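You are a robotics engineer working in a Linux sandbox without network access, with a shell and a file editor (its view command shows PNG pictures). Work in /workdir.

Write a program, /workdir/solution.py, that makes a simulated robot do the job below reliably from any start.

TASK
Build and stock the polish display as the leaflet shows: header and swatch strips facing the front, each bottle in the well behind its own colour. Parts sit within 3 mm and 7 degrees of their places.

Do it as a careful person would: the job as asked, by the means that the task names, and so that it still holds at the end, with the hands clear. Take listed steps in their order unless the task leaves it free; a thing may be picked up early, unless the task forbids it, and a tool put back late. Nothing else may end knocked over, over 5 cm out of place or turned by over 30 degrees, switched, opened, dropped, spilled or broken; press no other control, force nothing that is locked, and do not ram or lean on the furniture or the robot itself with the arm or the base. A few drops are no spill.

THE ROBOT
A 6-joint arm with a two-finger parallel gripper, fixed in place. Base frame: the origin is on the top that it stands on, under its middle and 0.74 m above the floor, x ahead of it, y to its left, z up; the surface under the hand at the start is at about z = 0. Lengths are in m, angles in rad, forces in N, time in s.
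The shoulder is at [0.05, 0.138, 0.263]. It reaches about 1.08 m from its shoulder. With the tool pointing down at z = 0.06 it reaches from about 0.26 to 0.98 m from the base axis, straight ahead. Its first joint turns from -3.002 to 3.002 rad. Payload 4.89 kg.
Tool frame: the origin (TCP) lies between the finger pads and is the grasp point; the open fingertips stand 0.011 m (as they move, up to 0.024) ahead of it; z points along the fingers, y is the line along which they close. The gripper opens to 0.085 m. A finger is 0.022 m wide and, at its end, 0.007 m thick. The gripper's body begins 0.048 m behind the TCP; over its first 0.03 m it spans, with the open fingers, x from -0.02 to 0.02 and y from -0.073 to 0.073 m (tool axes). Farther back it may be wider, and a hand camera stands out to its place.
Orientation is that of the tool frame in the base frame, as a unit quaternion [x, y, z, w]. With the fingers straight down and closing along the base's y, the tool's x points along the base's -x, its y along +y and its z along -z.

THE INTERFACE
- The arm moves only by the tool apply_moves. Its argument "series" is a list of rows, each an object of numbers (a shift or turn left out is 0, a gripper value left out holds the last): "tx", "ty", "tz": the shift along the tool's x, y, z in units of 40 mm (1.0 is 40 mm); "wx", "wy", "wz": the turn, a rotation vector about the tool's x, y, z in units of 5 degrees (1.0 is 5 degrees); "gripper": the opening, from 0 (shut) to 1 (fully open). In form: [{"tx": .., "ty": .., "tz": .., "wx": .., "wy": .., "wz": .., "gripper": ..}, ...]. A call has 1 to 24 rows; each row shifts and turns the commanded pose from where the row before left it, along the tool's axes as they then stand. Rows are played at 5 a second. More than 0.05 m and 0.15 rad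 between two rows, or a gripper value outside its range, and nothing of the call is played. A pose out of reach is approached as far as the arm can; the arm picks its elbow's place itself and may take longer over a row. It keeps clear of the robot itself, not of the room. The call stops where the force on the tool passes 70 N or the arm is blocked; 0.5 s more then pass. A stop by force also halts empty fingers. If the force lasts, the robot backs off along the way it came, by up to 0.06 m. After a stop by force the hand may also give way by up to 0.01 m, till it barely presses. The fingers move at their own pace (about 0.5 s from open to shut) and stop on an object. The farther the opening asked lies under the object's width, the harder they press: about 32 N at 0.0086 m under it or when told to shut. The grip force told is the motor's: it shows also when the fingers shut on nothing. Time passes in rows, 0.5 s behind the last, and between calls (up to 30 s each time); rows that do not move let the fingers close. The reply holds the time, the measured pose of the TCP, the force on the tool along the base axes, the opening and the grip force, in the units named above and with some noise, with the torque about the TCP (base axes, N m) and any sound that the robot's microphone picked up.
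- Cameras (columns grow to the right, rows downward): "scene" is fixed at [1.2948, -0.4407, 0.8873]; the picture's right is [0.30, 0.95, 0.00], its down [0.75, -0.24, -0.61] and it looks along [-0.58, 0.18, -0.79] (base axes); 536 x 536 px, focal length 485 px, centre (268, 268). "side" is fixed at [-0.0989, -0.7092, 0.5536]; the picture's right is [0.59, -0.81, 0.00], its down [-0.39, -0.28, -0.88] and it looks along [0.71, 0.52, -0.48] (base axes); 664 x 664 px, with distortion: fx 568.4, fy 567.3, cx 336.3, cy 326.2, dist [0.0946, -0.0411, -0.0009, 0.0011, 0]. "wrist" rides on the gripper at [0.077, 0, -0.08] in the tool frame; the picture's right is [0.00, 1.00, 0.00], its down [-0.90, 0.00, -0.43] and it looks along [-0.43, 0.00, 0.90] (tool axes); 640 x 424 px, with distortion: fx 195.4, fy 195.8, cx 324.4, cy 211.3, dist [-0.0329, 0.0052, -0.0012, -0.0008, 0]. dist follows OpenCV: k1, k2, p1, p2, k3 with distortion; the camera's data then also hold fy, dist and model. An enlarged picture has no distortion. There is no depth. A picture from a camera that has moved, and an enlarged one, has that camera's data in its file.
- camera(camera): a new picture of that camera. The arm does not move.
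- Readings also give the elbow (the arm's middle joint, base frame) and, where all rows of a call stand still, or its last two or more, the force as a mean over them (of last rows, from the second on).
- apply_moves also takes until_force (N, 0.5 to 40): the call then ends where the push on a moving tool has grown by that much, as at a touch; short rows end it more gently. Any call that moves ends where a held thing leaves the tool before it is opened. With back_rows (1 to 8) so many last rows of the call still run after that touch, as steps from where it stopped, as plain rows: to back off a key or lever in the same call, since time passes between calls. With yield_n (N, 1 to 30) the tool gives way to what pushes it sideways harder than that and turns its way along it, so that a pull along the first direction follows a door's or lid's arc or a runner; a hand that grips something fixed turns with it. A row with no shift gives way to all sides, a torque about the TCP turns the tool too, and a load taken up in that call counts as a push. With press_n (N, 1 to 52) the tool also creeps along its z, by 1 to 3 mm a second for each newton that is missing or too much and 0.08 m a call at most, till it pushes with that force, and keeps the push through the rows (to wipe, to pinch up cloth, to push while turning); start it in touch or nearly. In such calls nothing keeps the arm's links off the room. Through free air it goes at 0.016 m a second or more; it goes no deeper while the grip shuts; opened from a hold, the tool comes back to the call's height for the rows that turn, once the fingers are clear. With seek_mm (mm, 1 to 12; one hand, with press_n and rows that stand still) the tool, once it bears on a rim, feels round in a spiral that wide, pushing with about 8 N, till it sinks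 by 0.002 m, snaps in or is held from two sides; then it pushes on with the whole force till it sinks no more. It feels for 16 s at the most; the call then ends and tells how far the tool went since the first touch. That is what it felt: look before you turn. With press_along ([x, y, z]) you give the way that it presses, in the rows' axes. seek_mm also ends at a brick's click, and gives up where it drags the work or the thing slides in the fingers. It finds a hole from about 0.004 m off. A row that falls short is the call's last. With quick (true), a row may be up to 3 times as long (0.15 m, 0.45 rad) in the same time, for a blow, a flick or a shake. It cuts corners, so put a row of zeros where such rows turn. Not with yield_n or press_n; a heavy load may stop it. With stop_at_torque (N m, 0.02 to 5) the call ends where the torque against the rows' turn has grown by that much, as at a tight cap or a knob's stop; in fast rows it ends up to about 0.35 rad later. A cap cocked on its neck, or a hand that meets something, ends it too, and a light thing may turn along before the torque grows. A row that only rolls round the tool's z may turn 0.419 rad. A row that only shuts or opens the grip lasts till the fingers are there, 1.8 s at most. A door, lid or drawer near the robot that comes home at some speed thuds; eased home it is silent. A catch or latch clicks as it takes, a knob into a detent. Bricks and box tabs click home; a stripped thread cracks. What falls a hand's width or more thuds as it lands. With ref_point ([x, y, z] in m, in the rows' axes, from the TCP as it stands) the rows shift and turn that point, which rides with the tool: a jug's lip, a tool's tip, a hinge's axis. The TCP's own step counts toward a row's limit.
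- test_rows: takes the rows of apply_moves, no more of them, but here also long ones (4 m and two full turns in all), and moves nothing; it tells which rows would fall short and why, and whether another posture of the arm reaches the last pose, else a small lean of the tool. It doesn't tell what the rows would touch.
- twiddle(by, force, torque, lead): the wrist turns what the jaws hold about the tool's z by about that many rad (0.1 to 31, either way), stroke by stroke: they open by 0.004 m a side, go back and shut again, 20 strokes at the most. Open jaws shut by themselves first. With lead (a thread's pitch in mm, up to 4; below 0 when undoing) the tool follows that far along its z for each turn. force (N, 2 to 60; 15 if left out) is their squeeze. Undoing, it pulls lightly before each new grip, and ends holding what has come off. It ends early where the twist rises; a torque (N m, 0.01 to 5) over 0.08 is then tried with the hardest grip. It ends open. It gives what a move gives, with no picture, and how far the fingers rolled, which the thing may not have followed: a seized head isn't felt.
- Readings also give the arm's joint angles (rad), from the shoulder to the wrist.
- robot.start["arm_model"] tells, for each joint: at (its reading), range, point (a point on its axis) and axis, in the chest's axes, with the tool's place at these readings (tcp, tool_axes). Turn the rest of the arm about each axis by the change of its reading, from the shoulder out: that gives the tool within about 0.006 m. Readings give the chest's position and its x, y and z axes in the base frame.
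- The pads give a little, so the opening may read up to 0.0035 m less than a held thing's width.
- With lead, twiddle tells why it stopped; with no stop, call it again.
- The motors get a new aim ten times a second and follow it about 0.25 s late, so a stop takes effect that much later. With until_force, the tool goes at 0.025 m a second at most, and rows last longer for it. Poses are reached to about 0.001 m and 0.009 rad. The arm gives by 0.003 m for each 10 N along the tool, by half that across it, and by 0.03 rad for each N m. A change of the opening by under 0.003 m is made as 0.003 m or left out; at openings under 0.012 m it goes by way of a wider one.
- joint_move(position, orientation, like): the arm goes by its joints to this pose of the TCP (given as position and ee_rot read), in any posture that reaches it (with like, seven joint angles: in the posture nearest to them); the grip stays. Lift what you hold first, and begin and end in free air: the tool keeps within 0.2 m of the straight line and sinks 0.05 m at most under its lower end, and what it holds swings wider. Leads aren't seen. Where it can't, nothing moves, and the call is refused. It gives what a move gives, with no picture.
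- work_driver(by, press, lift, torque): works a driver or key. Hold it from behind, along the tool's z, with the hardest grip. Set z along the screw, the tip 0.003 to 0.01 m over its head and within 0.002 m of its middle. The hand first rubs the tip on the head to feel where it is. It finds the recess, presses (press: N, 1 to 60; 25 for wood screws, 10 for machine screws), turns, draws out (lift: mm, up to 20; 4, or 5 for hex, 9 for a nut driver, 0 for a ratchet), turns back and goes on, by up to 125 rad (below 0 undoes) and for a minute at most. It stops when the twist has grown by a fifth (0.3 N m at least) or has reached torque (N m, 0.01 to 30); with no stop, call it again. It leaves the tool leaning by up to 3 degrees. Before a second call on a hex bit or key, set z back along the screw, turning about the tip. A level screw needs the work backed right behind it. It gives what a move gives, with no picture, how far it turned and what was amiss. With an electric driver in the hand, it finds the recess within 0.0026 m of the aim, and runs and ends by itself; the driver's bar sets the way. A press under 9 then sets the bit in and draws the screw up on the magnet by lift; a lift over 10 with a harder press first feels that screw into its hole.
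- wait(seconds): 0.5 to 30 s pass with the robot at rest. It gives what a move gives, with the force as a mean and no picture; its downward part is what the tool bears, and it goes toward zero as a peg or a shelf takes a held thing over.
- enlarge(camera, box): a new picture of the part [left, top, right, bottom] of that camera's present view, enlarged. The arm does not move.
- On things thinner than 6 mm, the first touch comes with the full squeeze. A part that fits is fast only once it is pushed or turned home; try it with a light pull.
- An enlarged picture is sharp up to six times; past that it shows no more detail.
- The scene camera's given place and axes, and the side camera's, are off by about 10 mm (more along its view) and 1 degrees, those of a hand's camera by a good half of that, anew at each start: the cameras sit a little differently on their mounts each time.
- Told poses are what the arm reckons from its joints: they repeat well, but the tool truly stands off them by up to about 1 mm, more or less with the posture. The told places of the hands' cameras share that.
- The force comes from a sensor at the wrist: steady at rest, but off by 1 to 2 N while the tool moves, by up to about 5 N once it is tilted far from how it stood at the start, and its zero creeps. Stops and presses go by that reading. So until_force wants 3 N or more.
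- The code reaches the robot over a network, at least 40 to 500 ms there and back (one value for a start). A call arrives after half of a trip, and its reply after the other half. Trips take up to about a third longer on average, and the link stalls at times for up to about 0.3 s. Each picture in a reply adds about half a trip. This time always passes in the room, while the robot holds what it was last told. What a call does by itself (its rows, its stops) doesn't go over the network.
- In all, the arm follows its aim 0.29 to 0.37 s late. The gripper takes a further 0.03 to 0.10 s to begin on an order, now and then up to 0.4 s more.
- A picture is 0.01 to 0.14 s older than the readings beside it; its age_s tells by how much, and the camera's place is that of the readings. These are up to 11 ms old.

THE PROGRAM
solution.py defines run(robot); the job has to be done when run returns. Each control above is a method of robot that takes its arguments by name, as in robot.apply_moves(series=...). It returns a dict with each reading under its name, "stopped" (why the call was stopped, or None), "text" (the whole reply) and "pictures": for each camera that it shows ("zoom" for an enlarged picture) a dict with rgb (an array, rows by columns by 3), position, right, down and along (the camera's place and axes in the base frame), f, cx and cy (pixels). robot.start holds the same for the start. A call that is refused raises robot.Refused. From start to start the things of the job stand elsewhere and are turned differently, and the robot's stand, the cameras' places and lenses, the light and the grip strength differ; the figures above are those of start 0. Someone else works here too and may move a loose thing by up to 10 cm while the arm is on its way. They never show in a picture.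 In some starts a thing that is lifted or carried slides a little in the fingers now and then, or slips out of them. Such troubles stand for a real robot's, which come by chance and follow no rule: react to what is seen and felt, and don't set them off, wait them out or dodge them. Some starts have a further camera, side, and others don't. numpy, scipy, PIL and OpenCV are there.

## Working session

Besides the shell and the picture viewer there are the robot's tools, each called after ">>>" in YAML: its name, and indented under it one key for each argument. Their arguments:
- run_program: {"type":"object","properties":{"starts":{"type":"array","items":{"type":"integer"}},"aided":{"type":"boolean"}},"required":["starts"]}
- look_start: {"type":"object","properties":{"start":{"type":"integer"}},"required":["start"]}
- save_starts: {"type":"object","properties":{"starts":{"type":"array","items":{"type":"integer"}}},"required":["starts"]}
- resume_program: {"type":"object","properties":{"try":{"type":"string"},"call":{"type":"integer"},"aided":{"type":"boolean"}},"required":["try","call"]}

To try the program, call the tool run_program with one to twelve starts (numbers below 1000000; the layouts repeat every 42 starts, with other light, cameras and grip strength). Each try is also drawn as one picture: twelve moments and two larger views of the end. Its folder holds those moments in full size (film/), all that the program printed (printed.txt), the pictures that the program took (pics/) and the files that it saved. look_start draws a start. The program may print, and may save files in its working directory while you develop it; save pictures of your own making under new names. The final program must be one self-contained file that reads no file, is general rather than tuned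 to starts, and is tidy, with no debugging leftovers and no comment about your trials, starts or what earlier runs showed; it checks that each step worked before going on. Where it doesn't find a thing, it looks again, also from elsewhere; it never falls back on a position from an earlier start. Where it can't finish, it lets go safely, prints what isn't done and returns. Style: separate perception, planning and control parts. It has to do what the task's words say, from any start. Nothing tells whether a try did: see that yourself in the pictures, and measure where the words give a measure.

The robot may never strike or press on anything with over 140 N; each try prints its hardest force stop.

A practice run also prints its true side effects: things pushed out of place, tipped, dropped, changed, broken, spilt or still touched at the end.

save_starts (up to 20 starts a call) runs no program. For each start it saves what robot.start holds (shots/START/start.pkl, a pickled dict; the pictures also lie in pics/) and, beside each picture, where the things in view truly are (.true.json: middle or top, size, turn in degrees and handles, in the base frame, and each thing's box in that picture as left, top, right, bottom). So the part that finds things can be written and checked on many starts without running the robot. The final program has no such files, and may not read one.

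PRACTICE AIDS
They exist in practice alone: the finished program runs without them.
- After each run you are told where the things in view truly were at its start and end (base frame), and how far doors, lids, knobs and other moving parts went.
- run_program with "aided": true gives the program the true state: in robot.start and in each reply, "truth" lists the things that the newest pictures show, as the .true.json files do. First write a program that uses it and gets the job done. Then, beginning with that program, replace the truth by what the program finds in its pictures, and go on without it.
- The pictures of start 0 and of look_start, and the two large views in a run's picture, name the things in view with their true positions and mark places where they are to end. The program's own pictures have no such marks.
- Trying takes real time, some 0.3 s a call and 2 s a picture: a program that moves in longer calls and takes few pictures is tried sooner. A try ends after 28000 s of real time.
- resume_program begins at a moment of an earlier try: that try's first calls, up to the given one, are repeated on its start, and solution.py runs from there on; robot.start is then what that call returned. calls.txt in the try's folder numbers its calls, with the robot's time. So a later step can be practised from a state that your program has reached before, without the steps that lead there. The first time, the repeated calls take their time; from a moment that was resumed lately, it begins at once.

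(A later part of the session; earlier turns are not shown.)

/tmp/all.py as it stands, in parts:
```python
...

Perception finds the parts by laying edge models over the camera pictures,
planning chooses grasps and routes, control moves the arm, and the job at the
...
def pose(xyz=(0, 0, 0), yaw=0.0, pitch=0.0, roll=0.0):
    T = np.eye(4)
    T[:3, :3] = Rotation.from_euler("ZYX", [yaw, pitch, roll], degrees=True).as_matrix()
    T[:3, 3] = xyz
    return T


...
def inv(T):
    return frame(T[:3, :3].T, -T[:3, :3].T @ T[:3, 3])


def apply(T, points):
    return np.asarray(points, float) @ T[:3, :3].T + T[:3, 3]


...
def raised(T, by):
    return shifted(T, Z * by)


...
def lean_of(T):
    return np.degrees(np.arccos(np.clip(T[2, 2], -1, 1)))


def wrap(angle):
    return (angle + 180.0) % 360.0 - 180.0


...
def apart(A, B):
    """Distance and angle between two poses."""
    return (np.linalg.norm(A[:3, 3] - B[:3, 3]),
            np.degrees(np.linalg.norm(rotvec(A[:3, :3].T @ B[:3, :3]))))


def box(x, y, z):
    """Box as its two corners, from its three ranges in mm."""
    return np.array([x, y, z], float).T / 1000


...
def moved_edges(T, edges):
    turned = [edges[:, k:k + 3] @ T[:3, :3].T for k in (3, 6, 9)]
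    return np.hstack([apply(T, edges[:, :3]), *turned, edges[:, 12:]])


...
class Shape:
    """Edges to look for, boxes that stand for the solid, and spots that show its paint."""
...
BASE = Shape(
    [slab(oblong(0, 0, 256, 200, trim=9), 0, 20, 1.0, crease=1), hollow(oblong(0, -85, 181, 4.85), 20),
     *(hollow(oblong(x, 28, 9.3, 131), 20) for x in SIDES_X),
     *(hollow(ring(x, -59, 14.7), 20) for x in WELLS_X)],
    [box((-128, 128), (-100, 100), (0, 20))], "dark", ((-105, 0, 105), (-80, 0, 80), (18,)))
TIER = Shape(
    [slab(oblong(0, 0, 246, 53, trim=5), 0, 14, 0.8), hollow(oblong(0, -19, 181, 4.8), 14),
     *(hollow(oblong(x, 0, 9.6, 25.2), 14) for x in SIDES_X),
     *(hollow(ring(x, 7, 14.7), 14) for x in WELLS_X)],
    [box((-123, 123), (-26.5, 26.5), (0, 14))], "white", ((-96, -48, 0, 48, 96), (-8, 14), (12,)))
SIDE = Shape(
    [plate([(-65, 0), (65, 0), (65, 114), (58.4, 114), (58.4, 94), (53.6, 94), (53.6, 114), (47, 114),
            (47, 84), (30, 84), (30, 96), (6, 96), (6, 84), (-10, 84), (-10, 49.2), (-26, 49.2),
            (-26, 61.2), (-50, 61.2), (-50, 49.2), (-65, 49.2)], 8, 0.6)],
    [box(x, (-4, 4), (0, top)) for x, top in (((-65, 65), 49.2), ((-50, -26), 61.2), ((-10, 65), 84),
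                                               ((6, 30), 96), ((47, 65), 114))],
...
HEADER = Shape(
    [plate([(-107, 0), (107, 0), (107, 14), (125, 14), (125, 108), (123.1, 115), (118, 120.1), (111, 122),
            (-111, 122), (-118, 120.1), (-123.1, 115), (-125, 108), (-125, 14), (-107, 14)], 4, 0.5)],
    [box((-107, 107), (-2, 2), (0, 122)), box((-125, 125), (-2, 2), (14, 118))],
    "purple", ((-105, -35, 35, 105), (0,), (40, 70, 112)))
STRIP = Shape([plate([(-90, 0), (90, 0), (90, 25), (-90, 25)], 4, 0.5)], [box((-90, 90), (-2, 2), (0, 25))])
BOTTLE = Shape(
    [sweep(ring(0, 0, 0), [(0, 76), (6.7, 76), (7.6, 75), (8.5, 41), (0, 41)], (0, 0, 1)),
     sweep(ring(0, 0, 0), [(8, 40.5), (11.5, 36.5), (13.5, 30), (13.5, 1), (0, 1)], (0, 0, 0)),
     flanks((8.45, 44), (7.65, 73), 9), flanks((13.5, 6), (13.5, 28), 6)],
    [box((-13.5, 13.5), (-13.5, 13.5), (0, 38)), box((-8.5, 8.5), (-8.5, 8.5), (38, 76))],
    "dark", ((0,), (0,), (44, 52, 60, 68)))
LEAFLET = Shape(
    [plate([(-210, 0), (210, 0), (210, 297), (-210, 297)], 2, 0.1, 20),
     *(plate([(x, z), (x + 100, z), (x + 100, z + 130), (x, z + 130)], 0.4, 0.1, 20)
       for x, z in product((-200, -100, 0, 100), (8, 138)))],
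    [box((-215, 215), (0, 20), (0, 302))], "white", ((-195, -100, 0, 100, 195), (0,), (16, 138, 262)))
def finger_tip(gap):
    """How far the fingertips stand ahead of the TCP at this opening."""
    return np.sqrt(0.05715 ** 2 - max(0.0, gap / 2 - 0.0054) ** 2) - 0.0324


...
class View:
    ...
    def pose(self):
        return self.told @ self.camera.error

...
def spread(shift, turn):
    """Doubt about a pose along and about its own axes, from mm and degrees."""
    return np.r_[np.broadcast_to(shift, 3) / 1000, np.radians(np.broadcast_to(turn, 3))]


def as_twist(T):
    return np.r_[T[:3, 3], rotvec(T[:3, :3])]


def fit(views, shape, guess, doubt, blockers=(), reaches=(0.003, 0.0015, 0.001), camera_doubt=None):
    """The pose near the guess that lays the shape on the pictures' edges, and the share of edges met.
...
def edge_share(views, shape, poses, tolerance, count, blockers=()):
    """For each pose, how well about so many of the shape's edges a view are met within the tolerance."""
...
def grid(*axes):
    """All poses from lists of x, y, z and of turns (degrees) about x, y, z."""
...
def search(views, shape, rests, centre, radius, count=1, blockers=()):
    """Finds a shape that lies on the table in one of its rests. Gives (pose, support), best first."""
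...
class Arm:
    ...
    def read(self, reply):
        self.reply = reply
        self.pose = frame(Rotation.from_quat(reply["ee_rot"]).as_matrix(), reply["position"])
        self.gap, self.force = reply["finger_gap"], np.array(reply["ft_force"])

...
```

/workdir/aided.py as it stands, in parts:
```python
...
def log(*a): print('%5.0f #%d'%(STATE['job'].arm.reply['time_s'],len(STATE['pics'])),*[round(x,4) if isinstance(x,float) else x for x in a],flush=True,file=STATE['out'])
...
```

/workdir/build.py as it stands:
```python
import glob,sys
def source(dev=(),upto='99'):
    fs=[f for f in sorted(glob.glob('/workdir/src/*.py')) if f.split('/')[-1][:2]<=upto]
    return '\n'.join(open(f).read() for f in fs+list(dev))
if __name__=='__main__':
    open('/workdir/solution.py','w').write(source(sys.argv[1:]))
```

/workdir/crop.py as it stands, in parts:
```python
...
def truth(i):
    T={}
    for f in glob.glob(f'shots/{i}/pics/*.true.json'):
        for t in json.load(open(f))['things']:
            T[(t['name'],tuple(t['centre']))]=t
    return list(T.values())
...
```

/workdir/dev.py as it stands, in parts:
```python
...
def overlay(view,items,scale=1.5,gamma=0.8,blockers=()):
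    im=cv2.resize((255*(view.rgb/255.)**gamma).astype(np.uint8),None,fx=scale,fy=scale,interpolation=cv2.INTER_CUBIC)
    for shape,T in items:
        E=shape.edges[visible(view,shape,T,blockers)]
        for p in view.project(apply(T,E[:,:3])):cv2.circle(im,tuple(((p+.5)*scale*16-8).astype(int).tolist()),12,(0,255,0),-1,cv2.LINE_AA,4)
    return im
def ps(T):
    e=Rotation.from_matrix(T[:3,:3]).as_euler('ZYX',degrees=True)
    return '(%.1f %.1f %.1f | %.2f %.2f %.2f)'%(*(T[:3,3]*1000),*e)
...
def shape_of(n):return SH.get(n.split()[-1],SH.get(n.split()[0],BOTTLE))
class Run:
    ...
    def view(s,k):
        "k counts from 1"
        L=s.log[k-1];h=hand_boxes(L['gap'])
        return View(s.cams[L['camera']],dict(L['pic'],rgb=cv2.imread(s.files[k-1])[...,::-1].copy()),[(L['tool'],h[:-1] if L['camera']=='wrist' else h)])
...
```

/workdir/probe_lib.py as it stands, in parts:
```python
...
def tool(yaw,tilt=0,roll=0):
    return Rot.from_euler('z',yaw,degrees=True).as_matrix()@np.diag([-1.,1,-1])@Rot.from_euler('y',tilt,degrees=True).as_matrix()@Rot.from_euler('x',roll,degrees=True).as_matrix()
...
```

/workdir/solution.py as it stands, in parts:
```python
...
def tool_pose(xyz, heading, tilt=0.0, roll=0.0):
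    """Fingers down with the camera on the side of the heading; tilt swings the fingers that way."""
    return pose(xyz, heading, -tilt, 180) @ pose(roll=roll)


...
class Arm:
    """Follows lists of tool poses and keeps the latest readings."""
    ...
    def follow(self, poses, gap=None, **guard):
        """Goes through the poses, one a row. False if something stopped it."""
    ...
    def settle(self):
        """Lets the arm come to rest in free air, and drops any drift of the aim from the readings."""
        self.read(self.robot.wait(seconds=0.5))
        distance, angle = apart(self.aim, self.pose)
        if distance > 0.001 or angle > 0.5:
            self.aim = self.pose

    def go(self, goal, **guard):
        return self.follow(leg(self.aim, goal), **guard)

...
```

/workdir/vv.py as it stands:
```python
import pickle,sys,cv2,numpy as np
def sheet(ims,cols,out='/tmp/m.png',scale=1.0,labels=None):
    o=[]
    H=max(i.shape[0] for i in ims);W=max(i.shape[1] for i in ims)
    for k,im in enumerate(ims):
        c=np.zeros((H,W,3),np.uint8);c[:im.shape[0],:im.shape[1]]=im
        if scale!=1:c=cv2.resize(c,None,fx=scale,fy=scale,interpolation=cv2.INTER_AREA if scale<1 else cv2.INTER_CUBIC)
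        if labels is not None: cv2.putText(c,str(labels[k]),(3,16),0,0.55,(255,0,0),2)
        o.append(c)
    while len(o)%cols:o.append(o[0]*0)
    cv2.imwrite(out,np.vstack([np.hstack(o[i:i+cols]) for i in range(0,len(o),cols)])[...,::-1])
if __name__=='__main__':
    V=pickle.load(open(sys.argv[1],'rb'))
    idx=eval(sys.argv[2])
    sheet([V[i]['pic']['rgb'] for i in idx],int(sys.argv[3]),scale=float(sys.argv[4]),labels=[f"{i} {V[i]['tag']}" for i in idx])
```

View /tmp/m.png

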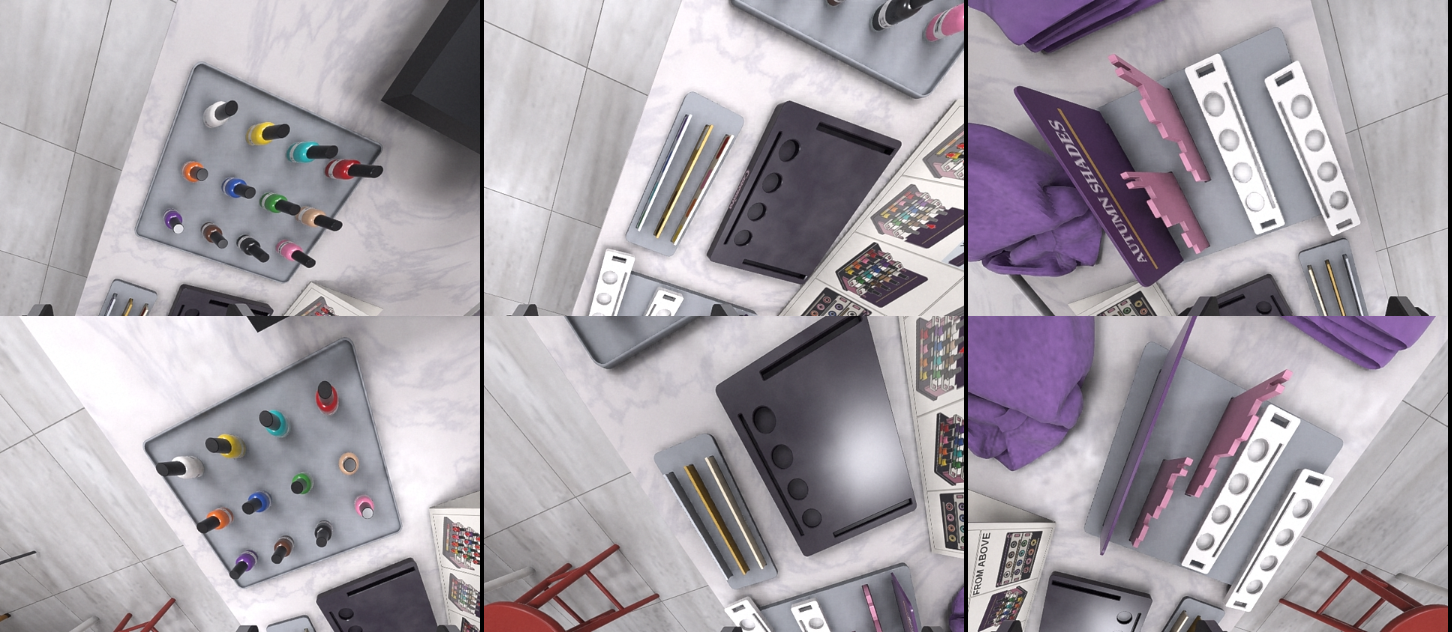

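```bash
cd /workdir && cat > /tmp/t2.py <<'E'
exec(open('/workdir/dev.py').read())
for name in ('014_start21','014_start8','014_start29'):
    R=Run(name)
    Zv=[k for k,L in enumerate(R.log[:28],1) if L['tag']=='zone']
    parts=R.log[21]['parts']
    W=parts[0][1] if name!='014_start29' else parts[0][1]@pose(yaw=180)
    print(name,Zv)
    for zi,(x,y),things in ((0,(-0.33,-0.1),[('bottle',BOTTLE,0.004,12)]),(1,(0,-0.15),[('strip',STRIP,0.004,3)]),(2,(0.32,-0.1),[('side',SIDE,0.004,2),('tier',TIER,0.016,2),('header',HEADER,0.004,1)])):
        views=[R.view(k) for k in Zv[2*zi:2*zi+2]]
        for n,sh,z,cnt in things:
            t=time.time()
            F=search(views,sh,[pose((0,0,z))],apply(W,(x,y,0)),0.27,cnt)
            out=[]
            for T,s in F:
                p=min((p for p in parts if shape_of(p[0]) is sh),key=lambda p:apart(p[1],T)[0])
                d=apart(p[1],T)
                out.append('%.2f/%.0f%s'%(s,d[0]*1000,'' if sh is BOTTLE else '/%.0f'%d[1]))
            print(' ',n,'%.1fs'%(time.time()-t),' '.join(out))
E
python /tmp/t2.py
```

```text
014_start21 [10, 12, 14, 16, 18, 20]
  bottle 0.4s 0.73/1 0.73/1 0.73/1 0.70/1 0.70/1 0.70/1 0.69/1 0.69/1 0.69/1 0.69/1 0.69/1 0.68/1 0.66/1 0.66/1 0.65/1 0.64/1 0.64/1 0.64/1 0.63/1 0.63/1 0.63/1 0.63/1 0.62/1 0.60/1 0.58/1 0.53/1 0.42/5
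  strip 1.4s 0.74/1/1 0.74/1/179 0.68/1/0 0.68/2/180 0.67/2/180 0.64/10/1 0.63/16/1 0.61/1/180 0.61/1/0
  side 1.1s 0.58/1/0 0.58/1/0 0.55/1/0 0.55/1/0 0.21/12/0 0.18/16/10
  tier 1.1s 0.53/1/0 0.49/1/0 0.49/1/0 0.36/48/0 0.31/48/0 0.29/11/180 0.28/12/180
  header 0.8s 0.59/2/0 0.59/2/180 0.59/2/0 0.35/20/180 0.34/36/180
014_start8 [10, 12, 14, 16, 18, 20]
  bottle 0.4s 0.71/0 0.69/1 0.67/1 0.67/1 0.67/1 0.66/1 0.66/1 0.66/1 0.66/1 0.66/1 0.66/1 0.65/1 0.65/1 0.64/1 0.63/0 0.63/0 0.62/0 0.60/1 0.58/1 0.32/4 0.31/7 0.30/3 0.29/7 0.28/12 0.27/12 0.26/7 0.20/17
  strip 1.5s 0.77/1/0 0.77/1/180 0.77/1/0 0.71/1/0 0.71/1/180 0.68/1/0 0.68/1/180 0.60/8/180 0.60/9/0
  side 0.9s 0.54/1/0 0.54/1/0 0.25/9/8 0.21/76/97 0.21/10/0 0.20/12/0 0.16/36/172
  tier 0.8s 0.52/1/0 0.51/1/0 0.33/47/0 0.33/47/0 0.27/13/180 0.27/49/1 0.21/10/177
  header 0.6s 0.56/0/0 0.56/0/180 0.39/15/180 0.36/42/180 0.36/71/180
014_start29 [10, 12, 14, 16, 18, 20]
  bottle 0.4s 0.56/1 0.55/1 0.55/1 0.55/1 0.54/1 0.53/1 0.52/1 0.51/1 0.50/1 0.49/1 0.48/1 0.47/1 0.47/1 0.40/1 0.38/1 0.34/5 0.33/6 0.32/7 0.31/9 0.29/5 0.28/3 0.27/8 0.27/4 0.26/5 0.25/6 0.23/6 0.22/168
  strip 1.4s 0.68/1/0 0.68/1/180 0.68/1/0 0.68/1/180 0.60/1/0 0.60/1/180 0.54/11/180 0.53/1/180 0.53/1/0
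  side 0.9s 0.49/1/0 0.48/1/0 0.48/1/0 0.24/7/8 0.23/8/8 0.23/10/10 0.20/13/13
  tier 0.9s 0.50/1/0 0.47/1/0 0.33/48/0 0.32/49/0 0.32/47/0 0.26/10/180 0.24/10/180
  header 0.7s 0.52/2/0 0.52/2/180 0.33/18/0 0.33/18/180 0.32/24/0
```

```bash
cd /workdir && cat > /tmp/t3.py <<'E'
exec(open('/workdir/dev.py').read())
R=Run('014_start29')
ks=[k for k,L in enumerate(R.log[:28],1) if L['tag']=='base']
B=R.log[21]['parts'][0][1]
V=[R.view(k) for k in ks]
ims=[]
for k,v in zip(ks,V):
    T,s=fit([v],BASE,B,spread(1e-3,1e-3),reaches=(0.001,))
    T2,s2=fit([v],BASE,B,spread((5,5,0.01),(0.01,0.01,3)))
    print(k,v.pose[:3,3],round(s,2),ps(inv(B)@T2),round(s2,2))
    ims.append(overlay(v,[(BASE,B)],1.0))
cv2.imwrite('/tmp/m.png',np.vstack([np.hstack(ims[0:2]),np.hstack(ims[2:4])])[...,::-1])
print(R.log[0]['truth'][0], R.cams['wrist'].f, R.cams['wrist'].radial)
E
python /tmp/t3.py
```

```text
1 [ 0.69 -0.19  0.42] 0.47 (-0.1 0.5 0.0 | -0.03 -0.00 0.00) 0.45
4 [ 0.55 -0.19  0.26] 0.48 (-0.3 -0.1 -0.0 | -0.12 -0.00 -0.00) 0.49
5 [ 0.63 -0.12  0.28] 0.47 (-0.0 0.0 0.0 | -0.08 0.00 -0.00) 0.48
6 [ 0.72 -0.21  0.27] 0.43 (-0.1 0.3 0.0 | 0.03 0.00 0.00) 0.45
7 [ 0.57 -0.21  0.42] 0.48 (0.1 -0.1 0.0 | 0.05 -0.00 -0.00) 0.49
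11 [ 0.33 -0.49  0.41] 0.41 (0.1 -0.1 -0.0 | -0.02 -0.00 0.00) 0.41
13 [ 0.3  -0.18  0.41] 0.41 (0.1 -0.1 -0.0 | -0.03 -0.00 -0.00) 0.42
15 [ 0.66 -0.51  0.41] 0.46 (-0.2 0.1 -0.0 | 0.12 0.00 -0.00) 0.48
17 [ 0.63 -0.2   0.41] 0.46 (0.0 -0.4 0.0 | 0.13 0.00 -0.00) 0.5
19 [ 0.93 -0.38  0.41] 0.41 (0.3 -0.3 -0.0 | 0.04 0.00 0.00) 0.41
21 [ 0.95 -0.11  0.41] 0.32 (1.4 0.7 0.0 | -0.13 -0.00 0.00) 0.38
{'name': 'display base', 'centre': [0.636, -0.198, 0.01], 'size': [0.256, 0.2, 0.02], 'yaw': -175.0, 'tilt': 0, 'foot_top_z': [0.0, 0.02]} 195.4 [-0.0329, 0.0052]
```

View /tmp/m.png

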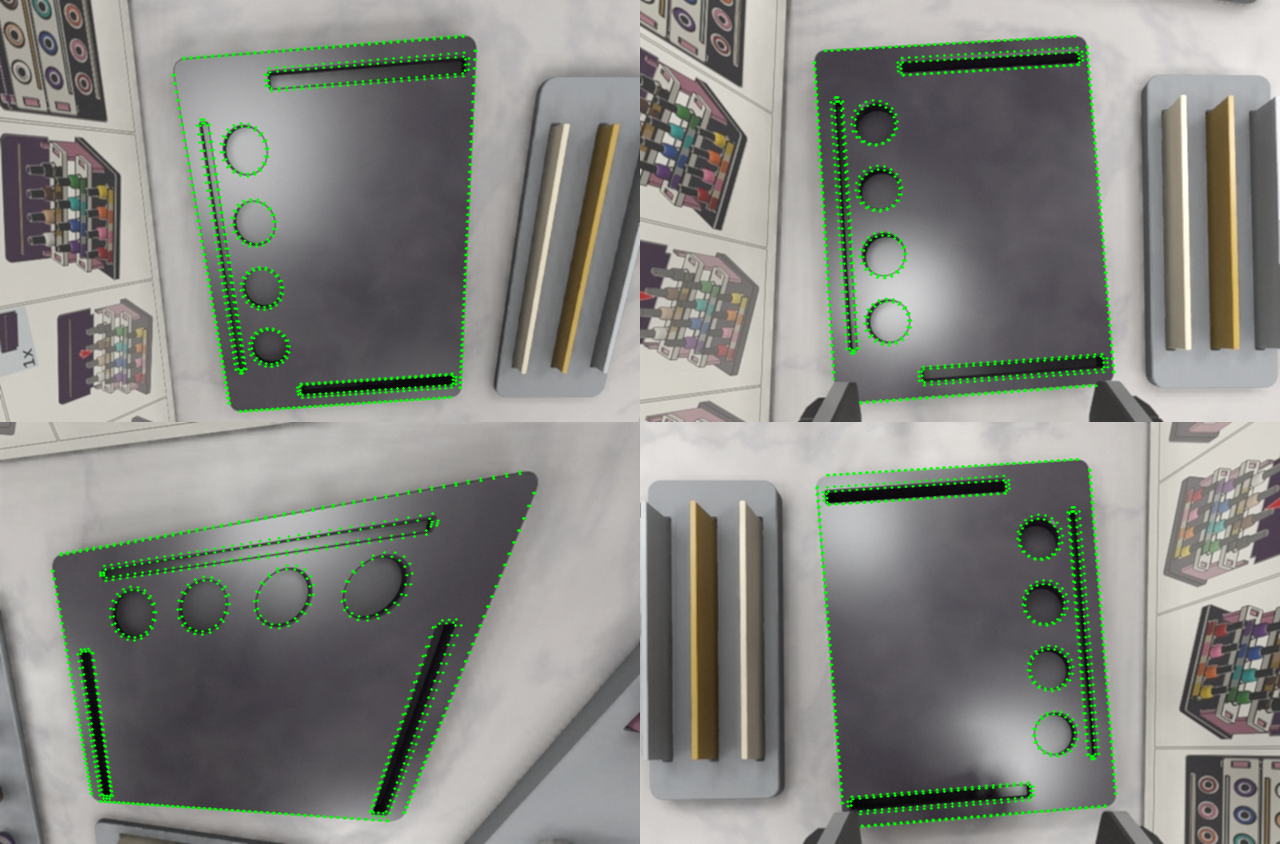

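```bash
cd /workdir && cat > /tmp/t4.py <<'E'
exec(open('/workdir/dev.py').read())
import collections
c=collections.Counter()
for f in sorted(glob.glob('shots/*/start.pkl')):
    s=pickle.load(open(f,'rb'))
    for n,p in s['pictures'].items():
        c[(n,round(p['f']) if n!='wrist' else p['f'],p['rgb'].shape[0], 'dist' in p)]+=1
print(sorted(c.items()))
for name in ('014_start29','014_start21','014_start8'):
    R=Run(name)
    ks=[k for k,L in enumerate(R.log[:28],1) if L['tag']=='base']
    B=R.log[21]['parts'][0][1]
    V=[R.view(k) for k in ks];f0=[v.f for v in V];cam=V[0].camera;e0=cam.error.copy()
    for sc in (0.985,0.99,0.995,1,1.005,1.01):
        cam.error=e0.copy()
        for v,f in zip(V,f0): v.f=f*sc
        T,s=fit(V,BASE,B,spread(20,(0.15,0.15,5)),reaches=(0.004,0.002,0.001,0.001,0.001),camera_doubt=spread(8,1))
        print(name,sc,round(s,4),ps(T),as_twist(cam.error)*np.repeat([1e3,57.3],3))
E
python /tmp/t4.py
```

```text
[(('scene', 404, 536, False), 1), (('scene', 420, 536, False), 1), (('scene', 424, 536, False), 1), (('scene', 428, 536, False), 1), (('scene', 430, 536, False), 1), (('scene', 442, 536, False), 1), (('scene', 450, 536, False), 1), (('scene', 454, 536, False), 2), (('scene', 455, 536, False), 1), (('scene', 460, 536, False), 1), (('scene', 462, 536, False), 1), (('scene', 464, 536, False), 1), (('scene', 471, 536, False), 1), (('scene', 472, 536, False), 2), (('scene', 477, 536, False), 1), (('scene', 485, 536, False), 1), (('scene', 488, 536, False), 1), (('scene', 490, 536, False), 1), (('scene', 493, 536, False), 1), (('scene', 494, 536, False), 1), (('scene', 496, 536, False), 1), (('scene', 497, 536, False), 1), (('scene', 500, 536, False), 1), (('scene', 504, 536, False), 1), (('scene', 522, 536, False), 1), (('scene', 524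, 536, False), 1), (('scene', 526, 536, False), 1), (('scene', 541, 536, False), 1), (('scene', 556, 536, False), 1), (('scene', 590, 536, False), 1), (('scene', 597, 536, False), 1), (('scene', 622, 536, False), 1), (('scene', 638, 536, False), 1), (('scene', 641, 536, False), 1), (('scene', 664, 536, False), 1), (('scene', 667, 536, False), 1), (('scene', 668, 536, False), 1), (('scene', 673, 536, False), 1), (('scene', 674, 536, False), 1), (('scene', 712, 536, False), 1), (('scene', 736, 536, False), 3), (('side', 499, 664, True), 1), (('side', 505, 664, True), 1), (('side', 522, 664, True), 2), (('side', 524, 664, True), 1), (('side', 536, 664, True), 1), (('side', 545, 664, True), 1), (('side', 557, 664, True), 1), (('side', 568, 664, True), 1), (('side', 574, 664, True), 1), (('side', 576, 664, True), 1), (('side', 588, 664, True), 1), (('side', 592, 664, True), 1), (('side', 595, 664, True), 1), (('side', 597, 664, True), 1), (('side', 610, 664, True), 1), (('side', 614, 664, True), 1), (('side', 626, 664, True), 1), (('side', 629, 664, True), 1), (('side', 637, 664, True), 1), (('side', 641, 664, True), 1), (('side', 643, 664, True), 1), (('side', 644, 664, True), 1), (('side', 648, 664, True), 1), (('side', 649, 664, True), 1), (('side', 655, 664, True), 1), (('side', 664, 664, True), 1), (('side', 670, 664, True), 2), (('side', 676, 664, True), 1), (('side', 699, 664, True), 1), (('side', 712, 664, True), 1), (('side', 717, 664, True), 1), (('side', 718, 664, True), 1), (('side', 721, 664, True), 1), (('side', 810, 664, True), 1), (('side', 817, 664, True), 1), (('side', 827, 664, True), 1), (('side', 832, 664, True), 1), (('side', 834, 664, True), 1), (('side', 852, 664, True), 1), (('side', 887, 664, True), 4), (('wrist', 195.4, 424, True), 45)]
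014_start29 0.985 0.4071 (635.7 -197.4 -1.0 | -174.89 -0.27 0.18) [-8.55  2.92 -2.15  0.78  0.65  0.18]
014_start29 0.99 0.424 (635.7 -197.4 -0.8 | -174.89 -0.24 0.21) [-8.93  2.29 -3.94  0.68  0.71  0.2 ]
014_start29 0.995 0.4352 (635.8 -197.3 -0.6 | -174.88 -0.23 0.23) [-9.27  1.72 -5.66  0.57  0.76  0.21]
014_start29 1 0.4384 (635.9 -197.3 -0.4 | -174.87 -0.23 0.27) [-9.59  1.21 -7.29  0.48  0.81  0.22]
014_start29 1.005 0.4346 (636.0 -197.3 -0.1 | -174.85 -0.22 0.25) [-9.95  0.67 -9.2   0.38  0.86  0.23]
014_start29 1.01 0.4281 (636.1 -197.3 0.2 | -174.82 -0.21 0.24) [-10.36   0.23 -11.18   0.29   0.91   0.24]
014_start21 0.985 0.48 (616.4 -195.4 -1.1 | 4.84 0.03 -0.02) [-3.78  1.74  5.43 -0.    0.55 -0.05]
014_start21 0.99 0.4977 (616.4 -195.4 -0.6 | 4.85 0.03 -0.02) [-4.08  1.39  3.25 -0.09  0.59 -0.04]
014_start21 0.995 0.5077 (616.5 -195.4 -0.3 | 4.85 0.02 -0.00) [-4.39  0.87  1.45 -0.19  0.63 -0.03]
014_start21 1 0.5056 (616.5 -195.4 -0.2 | 4.87 0.01 0.00) [-4.66  0.38 -0.08 -0.27  0.67 -0.03]
014_start21 1.005 0.4977 (616.6 -195.4 0.0 | 4.86 -0.00 0.02) [-5.02 -0.13 -1.83 -0.37  0.71 -0.02]
014_start21 1.01 0.4828 (616.7 -195.5 0.4 | 4.87 -0.02 0.03) [-5.42 -0.62 -3.77 -0.46  0.76 -0.01]
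014_start8 0.985 0.4548 (569.2 -170.2 -0.7 | 1.56 0.11 -0.16) [-0.18 -0.82  5.56  0.21  0.24 -0.11]
014_start8 0.99 0.4754 (569.2 -170.2 -0.1 | 1.56 0.09 -0.08) [-0.69 -1.31  3.42  0.11  0.31 -0.08]
014_start8 0.995 0.4909 (569.3 -170.3 0.3 | 1.55 0.09 -0.07) [-0.86 -1.86  1.48  0.    0.33 -0.07]
014_start8 1 0.5008 (569.5 -170.3 0.4 | 1.53 0.10 -0.07) [-0.95 -2.38 -0.18 -0.1   0.34 -0.05]
014_start8 1.005 0.4927 (569.6 -170.4 0.6 | 1.52 0.11 -0.07) [-1.04 -2.86 -1.9  -0.19  0.35 -0.04]
014_start8 1.01 0.4782 (569.7 -170.4 0.9 | 1.50 0.11 -0.05) [-1.16 -3.36 -3.88 -0.29  0.36 -0.03]
```

```bash
cd /workdir && cat > /tmp/t5.py <<'E'
exec(open('/workdir/dev.py').read())
for i in list(range(0,40,3))+[17,19,29]:
    if not os.path.exists(f'shots/{i}'):continue
    s=pickle.load(open(f'shots/{i}/start.pkl','rb'))
    print(i,np.array(s['pictures']['scene']['position']),round(s['pictures']['scene']['f']),np.array(s['pictures']['side']['position']))
R=Run('014_start21')
ks=[k for k,L in enumerate(R.log,1) if L['tag']=='fixed' and L['camera']=='scene']
sel={}
for k in ks:
    if R.log[k-2]['tag']=='hover': sel.setdefault(R.log[k-1]['held'],k)
print(sel)
a=[cv2.resize(R.view(k).rgb,(300,300)) for k in sel.values()][:5];b=[cv2.resize(R.view(k+1).rgb,(300,300)) for k in sel.values()][:5]
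R=Run('014_start8')
ks=[k for k,L in enumerate(R.log,1) if L['tag']=='fixed' and L['camera']=='scene']
sel={}
for k in ks:
    if R.log[k-2]['tag']=='hover': sel.setdefault(R.log[k-1]['held'],k)
ks=list(sel.values());ks=ks[:3]+[ks[5]];ks=ks+[ks[-1]-4]
c=[cv2.resize(R.view(k).rgb,(300,300)) for k in ks]
cv2.imwrite('/tmp/m.png',np.vstack([np.hstack(a),np.hstack(b),np.hstack(c)])[...,::-1])
E
python /tmp/t5.py
```

```text
0 [ 1.29 -0.44  0.89] 485 [-0.1  -0.71  0.55]
6 [ 1.47 -0.66  1.15] 673 [ 1.52 -0.69  0.36]
9 [ 1.12 -0.64  0.97] 497 [ 1.54 -1.17  0.71]
12 [ 0.12 -0.8   0.9 ] 504 [ 1.42 -0.72  0.44]
15 [-0.26 -0.65  0.67] 597 [ 1.11 -1.12  0.32]
18 [ 1.79 -1.18  1.16] 736 [ 1.63 -1.17  0.51]
21 [ 1.18 -0.7   0.89] 454 [-0.27 -0.49  0.43]
24 [-0.22 -0.82  1.11] 736 [ 1.47 -0.68  0.36]
27 [ 1.15 -0.83  0.86] 462 [-0.17 -0.96  0.42]
30 [ 1.25 -0.73  1.3 ] 667 [ 1.79 -0.9   0.46]
33 [ 1.4  -1.09  1.04] 590 [-0.2  -0.76  0.46]
36 [-0.05 -0.56  0.91] 526 [ 1.48 -0.66  0.43]
39 [ 1.41 -0.86  1.05] 664 [ 1.46 -0.58  0.44]
17 [ 0.36 -0.52  0.93] 488 [ 0.27 -1.12  0.67]
19 [ 0.43 -0.74  1.24] 712 [ 0.33 -0.82  0.49]
29 [ 1.39 -0.79  0.64] 460 [-0.28 -0.47  0.37]
{'side': 34, 'tier': 76, 'cream': 118, 'silver': 151, 'gold': 160, 'red': 169}
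```

View /tmp/m.png

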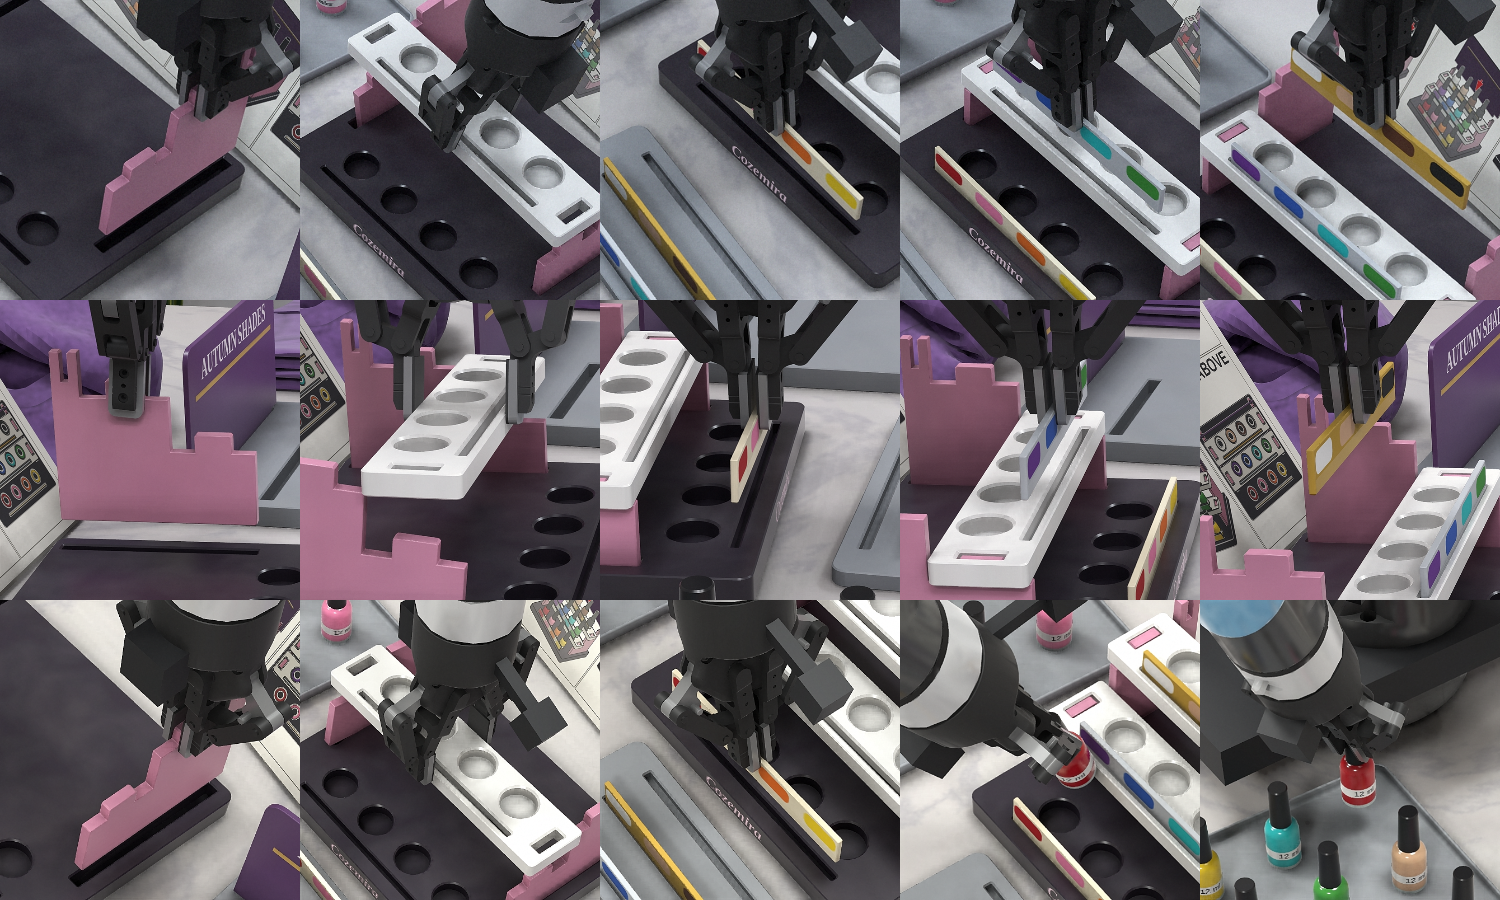

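```bash
cd /workdir && cat > /tmp/t6.py <<'E'
exec(open('/workdir/dev.py').read())
def assembly(members):
    edges=[moved_edges(T,s.edges) for T,s in members]
    return Shape(edges,[box((0,1),(0,1),(-9,-8))])
def align(views,members,coarse):
    cam=views[0].camera;world=assembly(members);blockers=[(T,s.cores) for T,s in members]
    if coarse:
        P=views[0].pose
        for span,step in((3.5,0.25),(0.4,0.08)):
            a=np.arange(-span,span+1e-6,step)
            ch=grid(0,0,0,a,a,a[::4] if span>1 else a[::2]*3)
            P=views[0].pose
            sc=edge_share(views,world,P@ch@inv(P),0.03*step/0.25*0.3,500,blockers)
            cam.error=cam.error@inv(ch[sc.argmax()])
    return fit(views,world,np.eye(4),spread(1e-3,1e-4),blockers,(0.008,0.005,0.003,0.002,0.001,0.001) if coarse else (0.002,0.001,0.001),spread(12,1.2))[1]
def locate(views,shape,tool,hold,gap,blockers):
    pads,T=tool@pose((0,0,finger_tip(gap)-0.012)),tool@hold
    T0=T
    for span,tolerance in((1.0,0.002),(0.3,0.001)):
        shifts,turns=span*np.arange(-0.012,0.0121,0.002),span*np.arange(-1,1.01,0.1)*(25 if shape is BOTTLE else 10)
        changes=grid(shifts,0,shifts,0,turns,0)
        poses=pads@changes@inv(pads)@T
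        cost=np.linalg.norm(changes[:,:3,3],axis=1)+0.05*np.abs(changes[:,0,2])
        T=poses[np.argmax(edge_share(views,shape,poses,tolerance,400,blockers)-2*cost)]
    return fit(views,shape,T,spread((2,1,2),(0.25,1.5,0.7)),blockers,(0.0015,0.001))
if __name__=='__main__':
  for name in ('014_start21','014_start8','014_start29'):
    R=Run(name)
    parts=R.log[21]['parts'];members=[(T,shape_of(n)) for n,T,f in parts]
    for ks in((22,23,24),(25,26,27)):
        t=time.time();V=[R.view(k) for k in ks];s=align(V,members,True)
        print(name,V[0].camera.name,round(s,2),as_twist(V[0].camera.error)*np.repeat([1e3,57.3],3),'%.1fs'%(time.time()-t))
    res={}
    for k,L in enumerate(R.log,1):
        if L['tag'] in('lifted','hover') and L['held']:
            sh=shape_of(L['held']);c=apply(L['tool']@L['hold'],sh.bounds.mean(0));size=sorted(sh.bounds[1]-sh.bounds[0])
            same=[t for kk in(k-1,k,k+1) for t in R.log[kk]['truth'] if np.allclose(sorted(t['size']),size,atol=0.002)]
            if not same:continue
            t=min(same,key=lambda t:np.linalg.norm(t['centre']-c))
            if np.linalg.norm(t['centre']-c)>0.03 or t['tilt']>30:continue
            held=min((p for p in L['parts'] if p[0]==L['held']),key=lambda p:apart(p[1],L['tool']@L['hold'])[0] if L['tag']=='hover' else apart(p[1],raised(L['tool']@L['hold'],-.03))[0])
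            bl=[(T,shape_of(n).cores) for n,T,f in L['parts'] if T is not held[1] and (f or L['tag']=='lifted')]
            V=[R.view(k+j) for j in range(3)]
            row=[]
            for n in(1,2,3):
                T,s=locate(V[:n],sh,L['tool'],L['hold'],L['gap'],bl)
                e=(t['centre']-apply(T,sh.bounds.mean(0)))@T[:3,:3]*1000
                row.append([*e,lean_of(T)-t['tilt'],s])
            res.setdefault(id(sh),[L['held'],[]])[1].append(row)
    for n,rows in res.values():
        a=np.array(rows);print('  ',n,len(a))
        for j in range(3):print('      mean',a[:,j].mean(0),'sd',a[:,j].std(0),'max',abs(a[:,j,:4]).max(0))
E
python /tmp/t6.py
```

```text
014_start21 scene 0.55 [ 3.72  6.81 -8.75  0.17 -1.31 -0.12] 2.0s
014_start21 side 0.51 [ 0.7  -3.14 18.92  0.42 -0.22 -0.39] 2.3s
   side 10
      mean [-0.51 -0.08  0.37 -0.    0.65] sd [0.38 0.24 0.32 0.47 0.03] max [0.91 0.47 1.16 0.75]
      mean [-0.26 -0.01  0.94 -0.04  0.62] sd [0.26 0.25 0.76 0.48 0.03] max [0.63 0.36 1.74 0.82]
      mean [-0.14  0.01  0.55 -0.06  0.59] sd [0.27 0.24 0.38 0.36 0.04] max [0.5  0.34 1.01 0.54]
   tier 8
      mean [0.57 0.32 0.38 0.01 0.61] sd [0.31 0.52 0.24 0.32 0.01] max [1.05 1.28 0.78 0.57]
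      mean [0.04 0.17 0.2  0.13 0.56] sd [0.24 0.42 0.35 0.26 0.02] max [0.45 0.99 0.72 0.48]
      mean [0.07 0.14 0.18 0.07 0.58] sd [0.26 0.34 0.33 0.27 0.02] max [0.46 0.85 0.67 0.46]
   cream 10
      mean [-0.4   0.11  1.53 -0.25  0.78] sd [0.56 0.24 1.17 1.13 0.03] max [1.09 0.49 3.09 2.38]
      mean [-0.46  0.12  2.07  0.78  0.71] sd [0.31 0.26 3.92 2.2  0.12] max [ 1.22  0.54 12.52  6.28]
      mean [-0.39  0.05  0.17 -0.35  0.74] sd [0.2  0.21 0.29 0.48 0.07] max [0.63 0.4  0.57 0.83]
   red 9
      mean [-0.4  -0.06 -2.93  3.5   0.65] sd [5.65 0.3  5.08 7.75 0.08] max [15.51  0.47 10.57 24.79]
      mean [-0.62 -0.21  0.8   0.09  0.59] sd [0.41 0.24 0.42 0.45 0.05] max [1.23 0.54 1.39 0.8 ]
      mean [-0.36 -0.25  0.71 -0.13  0.59] sd [0.28 0.24 0.28 0.47 0.05] max [0.68 0.59 1.11 1.03]
014_start8 scene 0.57 [ 4.54 -5.87 13.4   0.77 -0.49  0.25] 1.9s
014_start8 side 0.54 [ 5.37 -1.03 -0.86 -0.27 -0.43 -0.17] 1.9s
   side 10
      mean [-0.33 -0.42  0.13 -0.15  0.58] sd [0.3  0.34 0.34 0.35 0.04] max [0.8  1.07 0.67 0.71]
      mean [-0.08 -0.38  0.66 -0.09  0.59] sd [0.27 0.27 0.36 0.38 0.04] max [0.48 0.93 1.29 0.7 ]
      mean [-0.06 -0.29  0.01 -0.09  0.58] sd [0.3  0.28 0.2  0.31 0.02] max [0.48 0.83 0.48 0.7 ]
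   tier 10
      mean [-0.14 -0.02 -0.03 -0.02  0.61] sd [0.23 0.33 0.36 0.35 0.02] max [0.46 0.66 0.56 0.46]
      mean [-0.07 -0.03 -0.11 -0.08  0.62] sd [0.27 0.3  0.34 0.31 0.01] max [0.58 0.57 0.69 0.55]
      mean [-0.1  -0.01 -0.28 -0.06  0.63] sd [0.25 0.3  0.39 0.3  0.02] max [0.45 0.57 0.85 0.49]
   cream 10
      mean [-0.91  0.04  0.46  0.6   0.75] sd [1.18 0.32 1.38 1.52 0.06] max [3.45 0.61 3.23 4.18]
      mean [-0.2   0.04  0.27  0.07  0.72] sd [0.33 0.33 1.19 1.28 0.08] max [0.9  0.66 3.01 3.45]
      mean [-0.08  0.09 -0.28 -0.2   0.76] sd [0.27 0.31 0.34 0.42 0.05] max [0.67 0.6  0.79 0.95]
   red 4
      mean [ 4.49 -0.26 13.54  0.77  0.42] sd [7.98 0.6  3.94 6.23 0.25] max [17.62  1.23 19.29  9.99]
      mean [-0.9  -0.19  0.26  0.29  0.47] sd [0.22 0.59 0.65 0.9  0.27] max [1.15 1.12 1.25 1.78]
      mean [-0.43 -0.38  0.36  0.28  0.62] sd [0.14 0.43 0.41 0.58 0.05] max [0.57 1.11 1.05 0.76]
014_start29 scene 0.57 [ 7.57  2.4   8.99  0.48 -0.31  0.43] 2.1s
014_start29 side 0.45 [ 3.21  6.71  4.58 -0.01 -0.22  0.16] 2.6s
   side 8
      mean [ 0.17 -0.53  1.6  -0.17  0.56] sd [0.34 0.37 0.44 0.37 0.03] max [0.65 1.4  2.35 0.71]
      mean [-0.13 -0.66  0.05 -0.2   0.54] sd [0.47 0.19 0.61 0.42 0.03] max [0.71 0.94 1.48 0.8 ]
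      mean [ 0.09 -0.36  0.37 -0.16  0.53] sd [0.29 0.23 0.29 0.35 0.02] max [0.44 0.62 0.92 0.71]
```

```bash
cd /workdir && cat > /tmp/t7.py <<'E'
exec(open('/workdir/dev.py').read())
from crop import truth
odd=[]
for i in range(42):
    if not os.path.exists(f'shots/{i}'):continue
    T=truth(i);y={t['name']:t['yaw'] for t in T}
    if any(abs(wrap(y[n]-y['header panel']))>40 for n in y if 'strip' in n or 'side' in n): odd.append(i)
print('odd facing',odd, sorted({t['name'] for t in T}))
ims=[]
for name in ('014_start21','014_start8','014_start29'):
    R=Run(name);B=R.log[21]['parts'][0][1]
    for ks in((2,3),(8,9),(2,3,8,9)):
        V=[R.view(k) for k in ks];t=time.time()
        F=search(V,LEAFLET,[pose(roll=-30)],B[:3,3],0.35)
        print(name,ks,'%.1fs'%(time.time()-t),[(ps(inv(B)@T),round(s,2)) for T,s in F[:2]])
    for v in V[:2]: ims.append(overlay(v,[(LEAFLET,F[0][0])],0.75))
cv2.imwrite('/tmp/m.png',np.vstack([np.hstack(ims[0::2]),np.hstack(ims[1::2])])[...,::-1])
E
python /tmp/t7.py
```

```text
odd facing [] ['blue lacquer bottle', 'cream swatch strip', 'display base', 'display tier', 'green lacquer bottle', 'header panel', 'orange lacquer bottle', 'pink lacquer bottle', 'purple lacquer bottle', 'red lacquer bottle', 'silver swatch strip', 'stepped side', 'teal lacquer bottle', 'yellow lacquer bottle']
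014_start21 (2, 3) 1.2s [('(-197.8 -83.4 0.6 | -95.25 0.02 -30.14)', np.float64(0.34)), ('(-201.7 -120.3 0.2 | -96.68 0.30 -30.05)', np.float64(0.32))]
014_start21 (8, 9) 1.2s [('(10.0 129.9 0.9 | -5.68 -0.27 -29.75)', np.float64(0.48)), ('(-89.3 140.3 3.7 | -2.36 1.61 -29.90)', np.float64(0.45))]
014_start21 (2, 3, 8, 9) 2.4s [('(9.7 129.2 0.8 | -5.47 0.23 -29.76)', np.float64(0.44)), ('(208.4 -55.9 -0.0 | -94.91 -0.00 -30.01)', np.float64(0.42))]
014_start8 (2, 3) 1.0s [('(163.4 141.3 0.3 | -9.20 0.49 -29.82)', np.float64(0.48)), ('(-183.2 -55.4 -0.3 | -94.28 -0.38 -29.39)', np.float64(0.43))]
014_start8 (8, 9) 1.0s [('(-34.2 174.1 1.0 | -9.83 -0.68 -29.51)', np.float64(0.45)), ('(178.1 13.2 1.0 | 100.77 -0.04 -30.52)', np.float64(0.28))]
014_start8 (2, 3, 8, 9) 2.3s [('(-34.9 174.0 1.8 | -9.78 -0.28 -29.48)', np.float64(0.5)), ('(-134.0 191.6 0.1 | -9.54 -0.00 -29.90)', np.float64(0.46))]
014_start29 (2, 3) 1.1s [('(213.2 143.8 -1.9 | 81.83 0.98 -30.03)', np.float64(0.27)), ('(201.9 79.1 -0.4 | 81.69 0.31 -29.76)', np.float64(0.24))]
014_start29 (8, 9) 1.0s [('(12.2 -144.9 0.3 | 174.28 -0.38 -29.52)', np.float64(0.38)), ('(111.7 -153.4 4.2 | 174.36 -0.44 -30.13)', np.float64(0.37))]
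014_start29 (2, 3, 8, 9) 2.1s [('(12.0 -144.3 0.7 | 174.19 -0.55 -29.38)', np.float64(0.36)), ('(111.9 -154.5 -0.3 | 174.28 -0.34 -29.50)', np.float64(0.33))]
```

View /tmp/m.png

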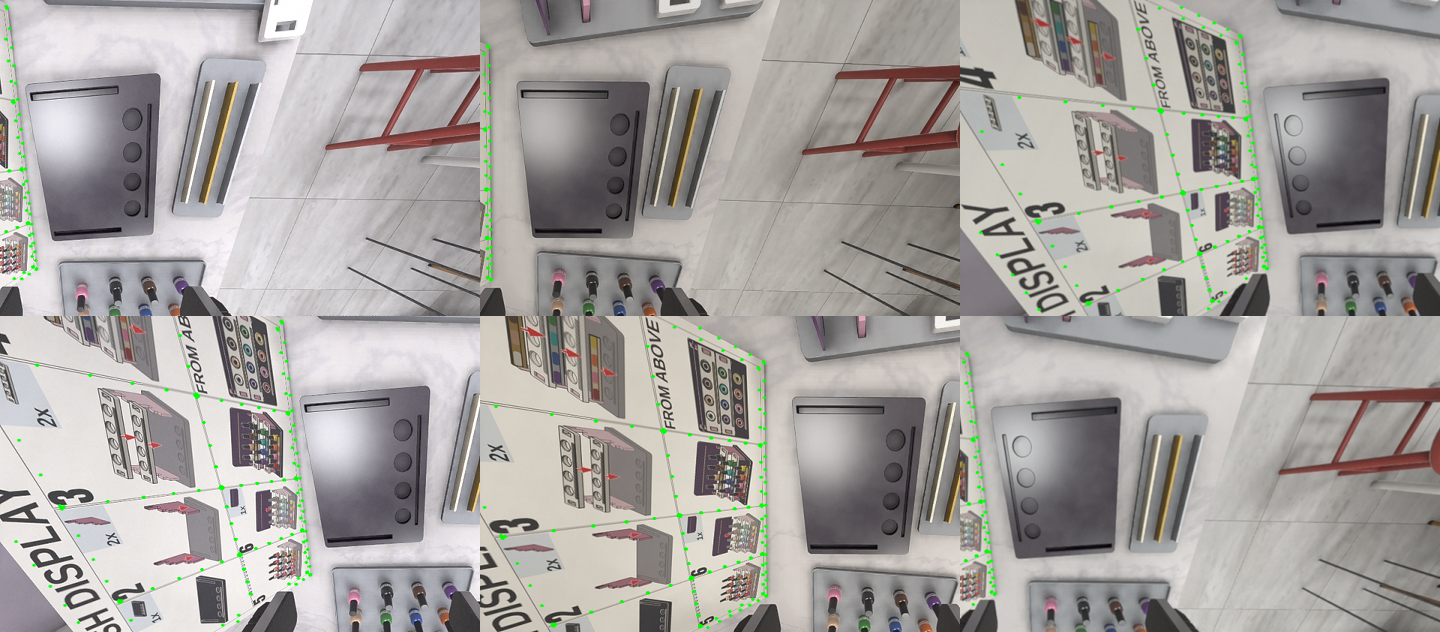

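```bash
cd /workdir && cat > /tmp/probe.py <<'E'
def run(robot):
    import pickle
    arm=Arm(robot);out={}
    A=tool_pose((0.6,-0.2,0.36),175,20)
    arm.go(A);arm.settle();A=arm.aim
    def rec(name,poses,per=1):
        L=[]
        for P in poses:
            arm.follow([P,P]);arm.read(robot.wait(seconds=0.5))
            L.append((as_twist(inv(A)@P),as_twist(inv(A)@arm.pose),arm.force,arm.reply['ft_torque']))
        out[name]=L
    rec('y',[A@pose((0,0.0002*k,0)) for k in list(range(14))+list(range(12,-1,-1))])
    rec('rz',[A@pose(yaw=0.1*k) for k in list(range(12))+list(range(10,-1,-2))])
    rec('down',[raised(A,-0.0017*k) for k in range(14)])
    rec('rx',[A@pose(roll=0.15*k) for k in range(10)])
    rec('jump',[A@pose((0,0.0003*k,0)) if j else raised(A,0.02)@pose(yaw=2) for k in range(6) for j in(0,1)])
    pickle.dump(out,open('probe.pkl','wb'))
E
head -c 0 /dev/null; python - <<'E'
import sys;sys.path.insert(0,'/workdir')
from build import source
open('/workdir/solution.py','w').write(source(['/tmp/probe.py'],'60'))
E
```

```text
(no output)
```

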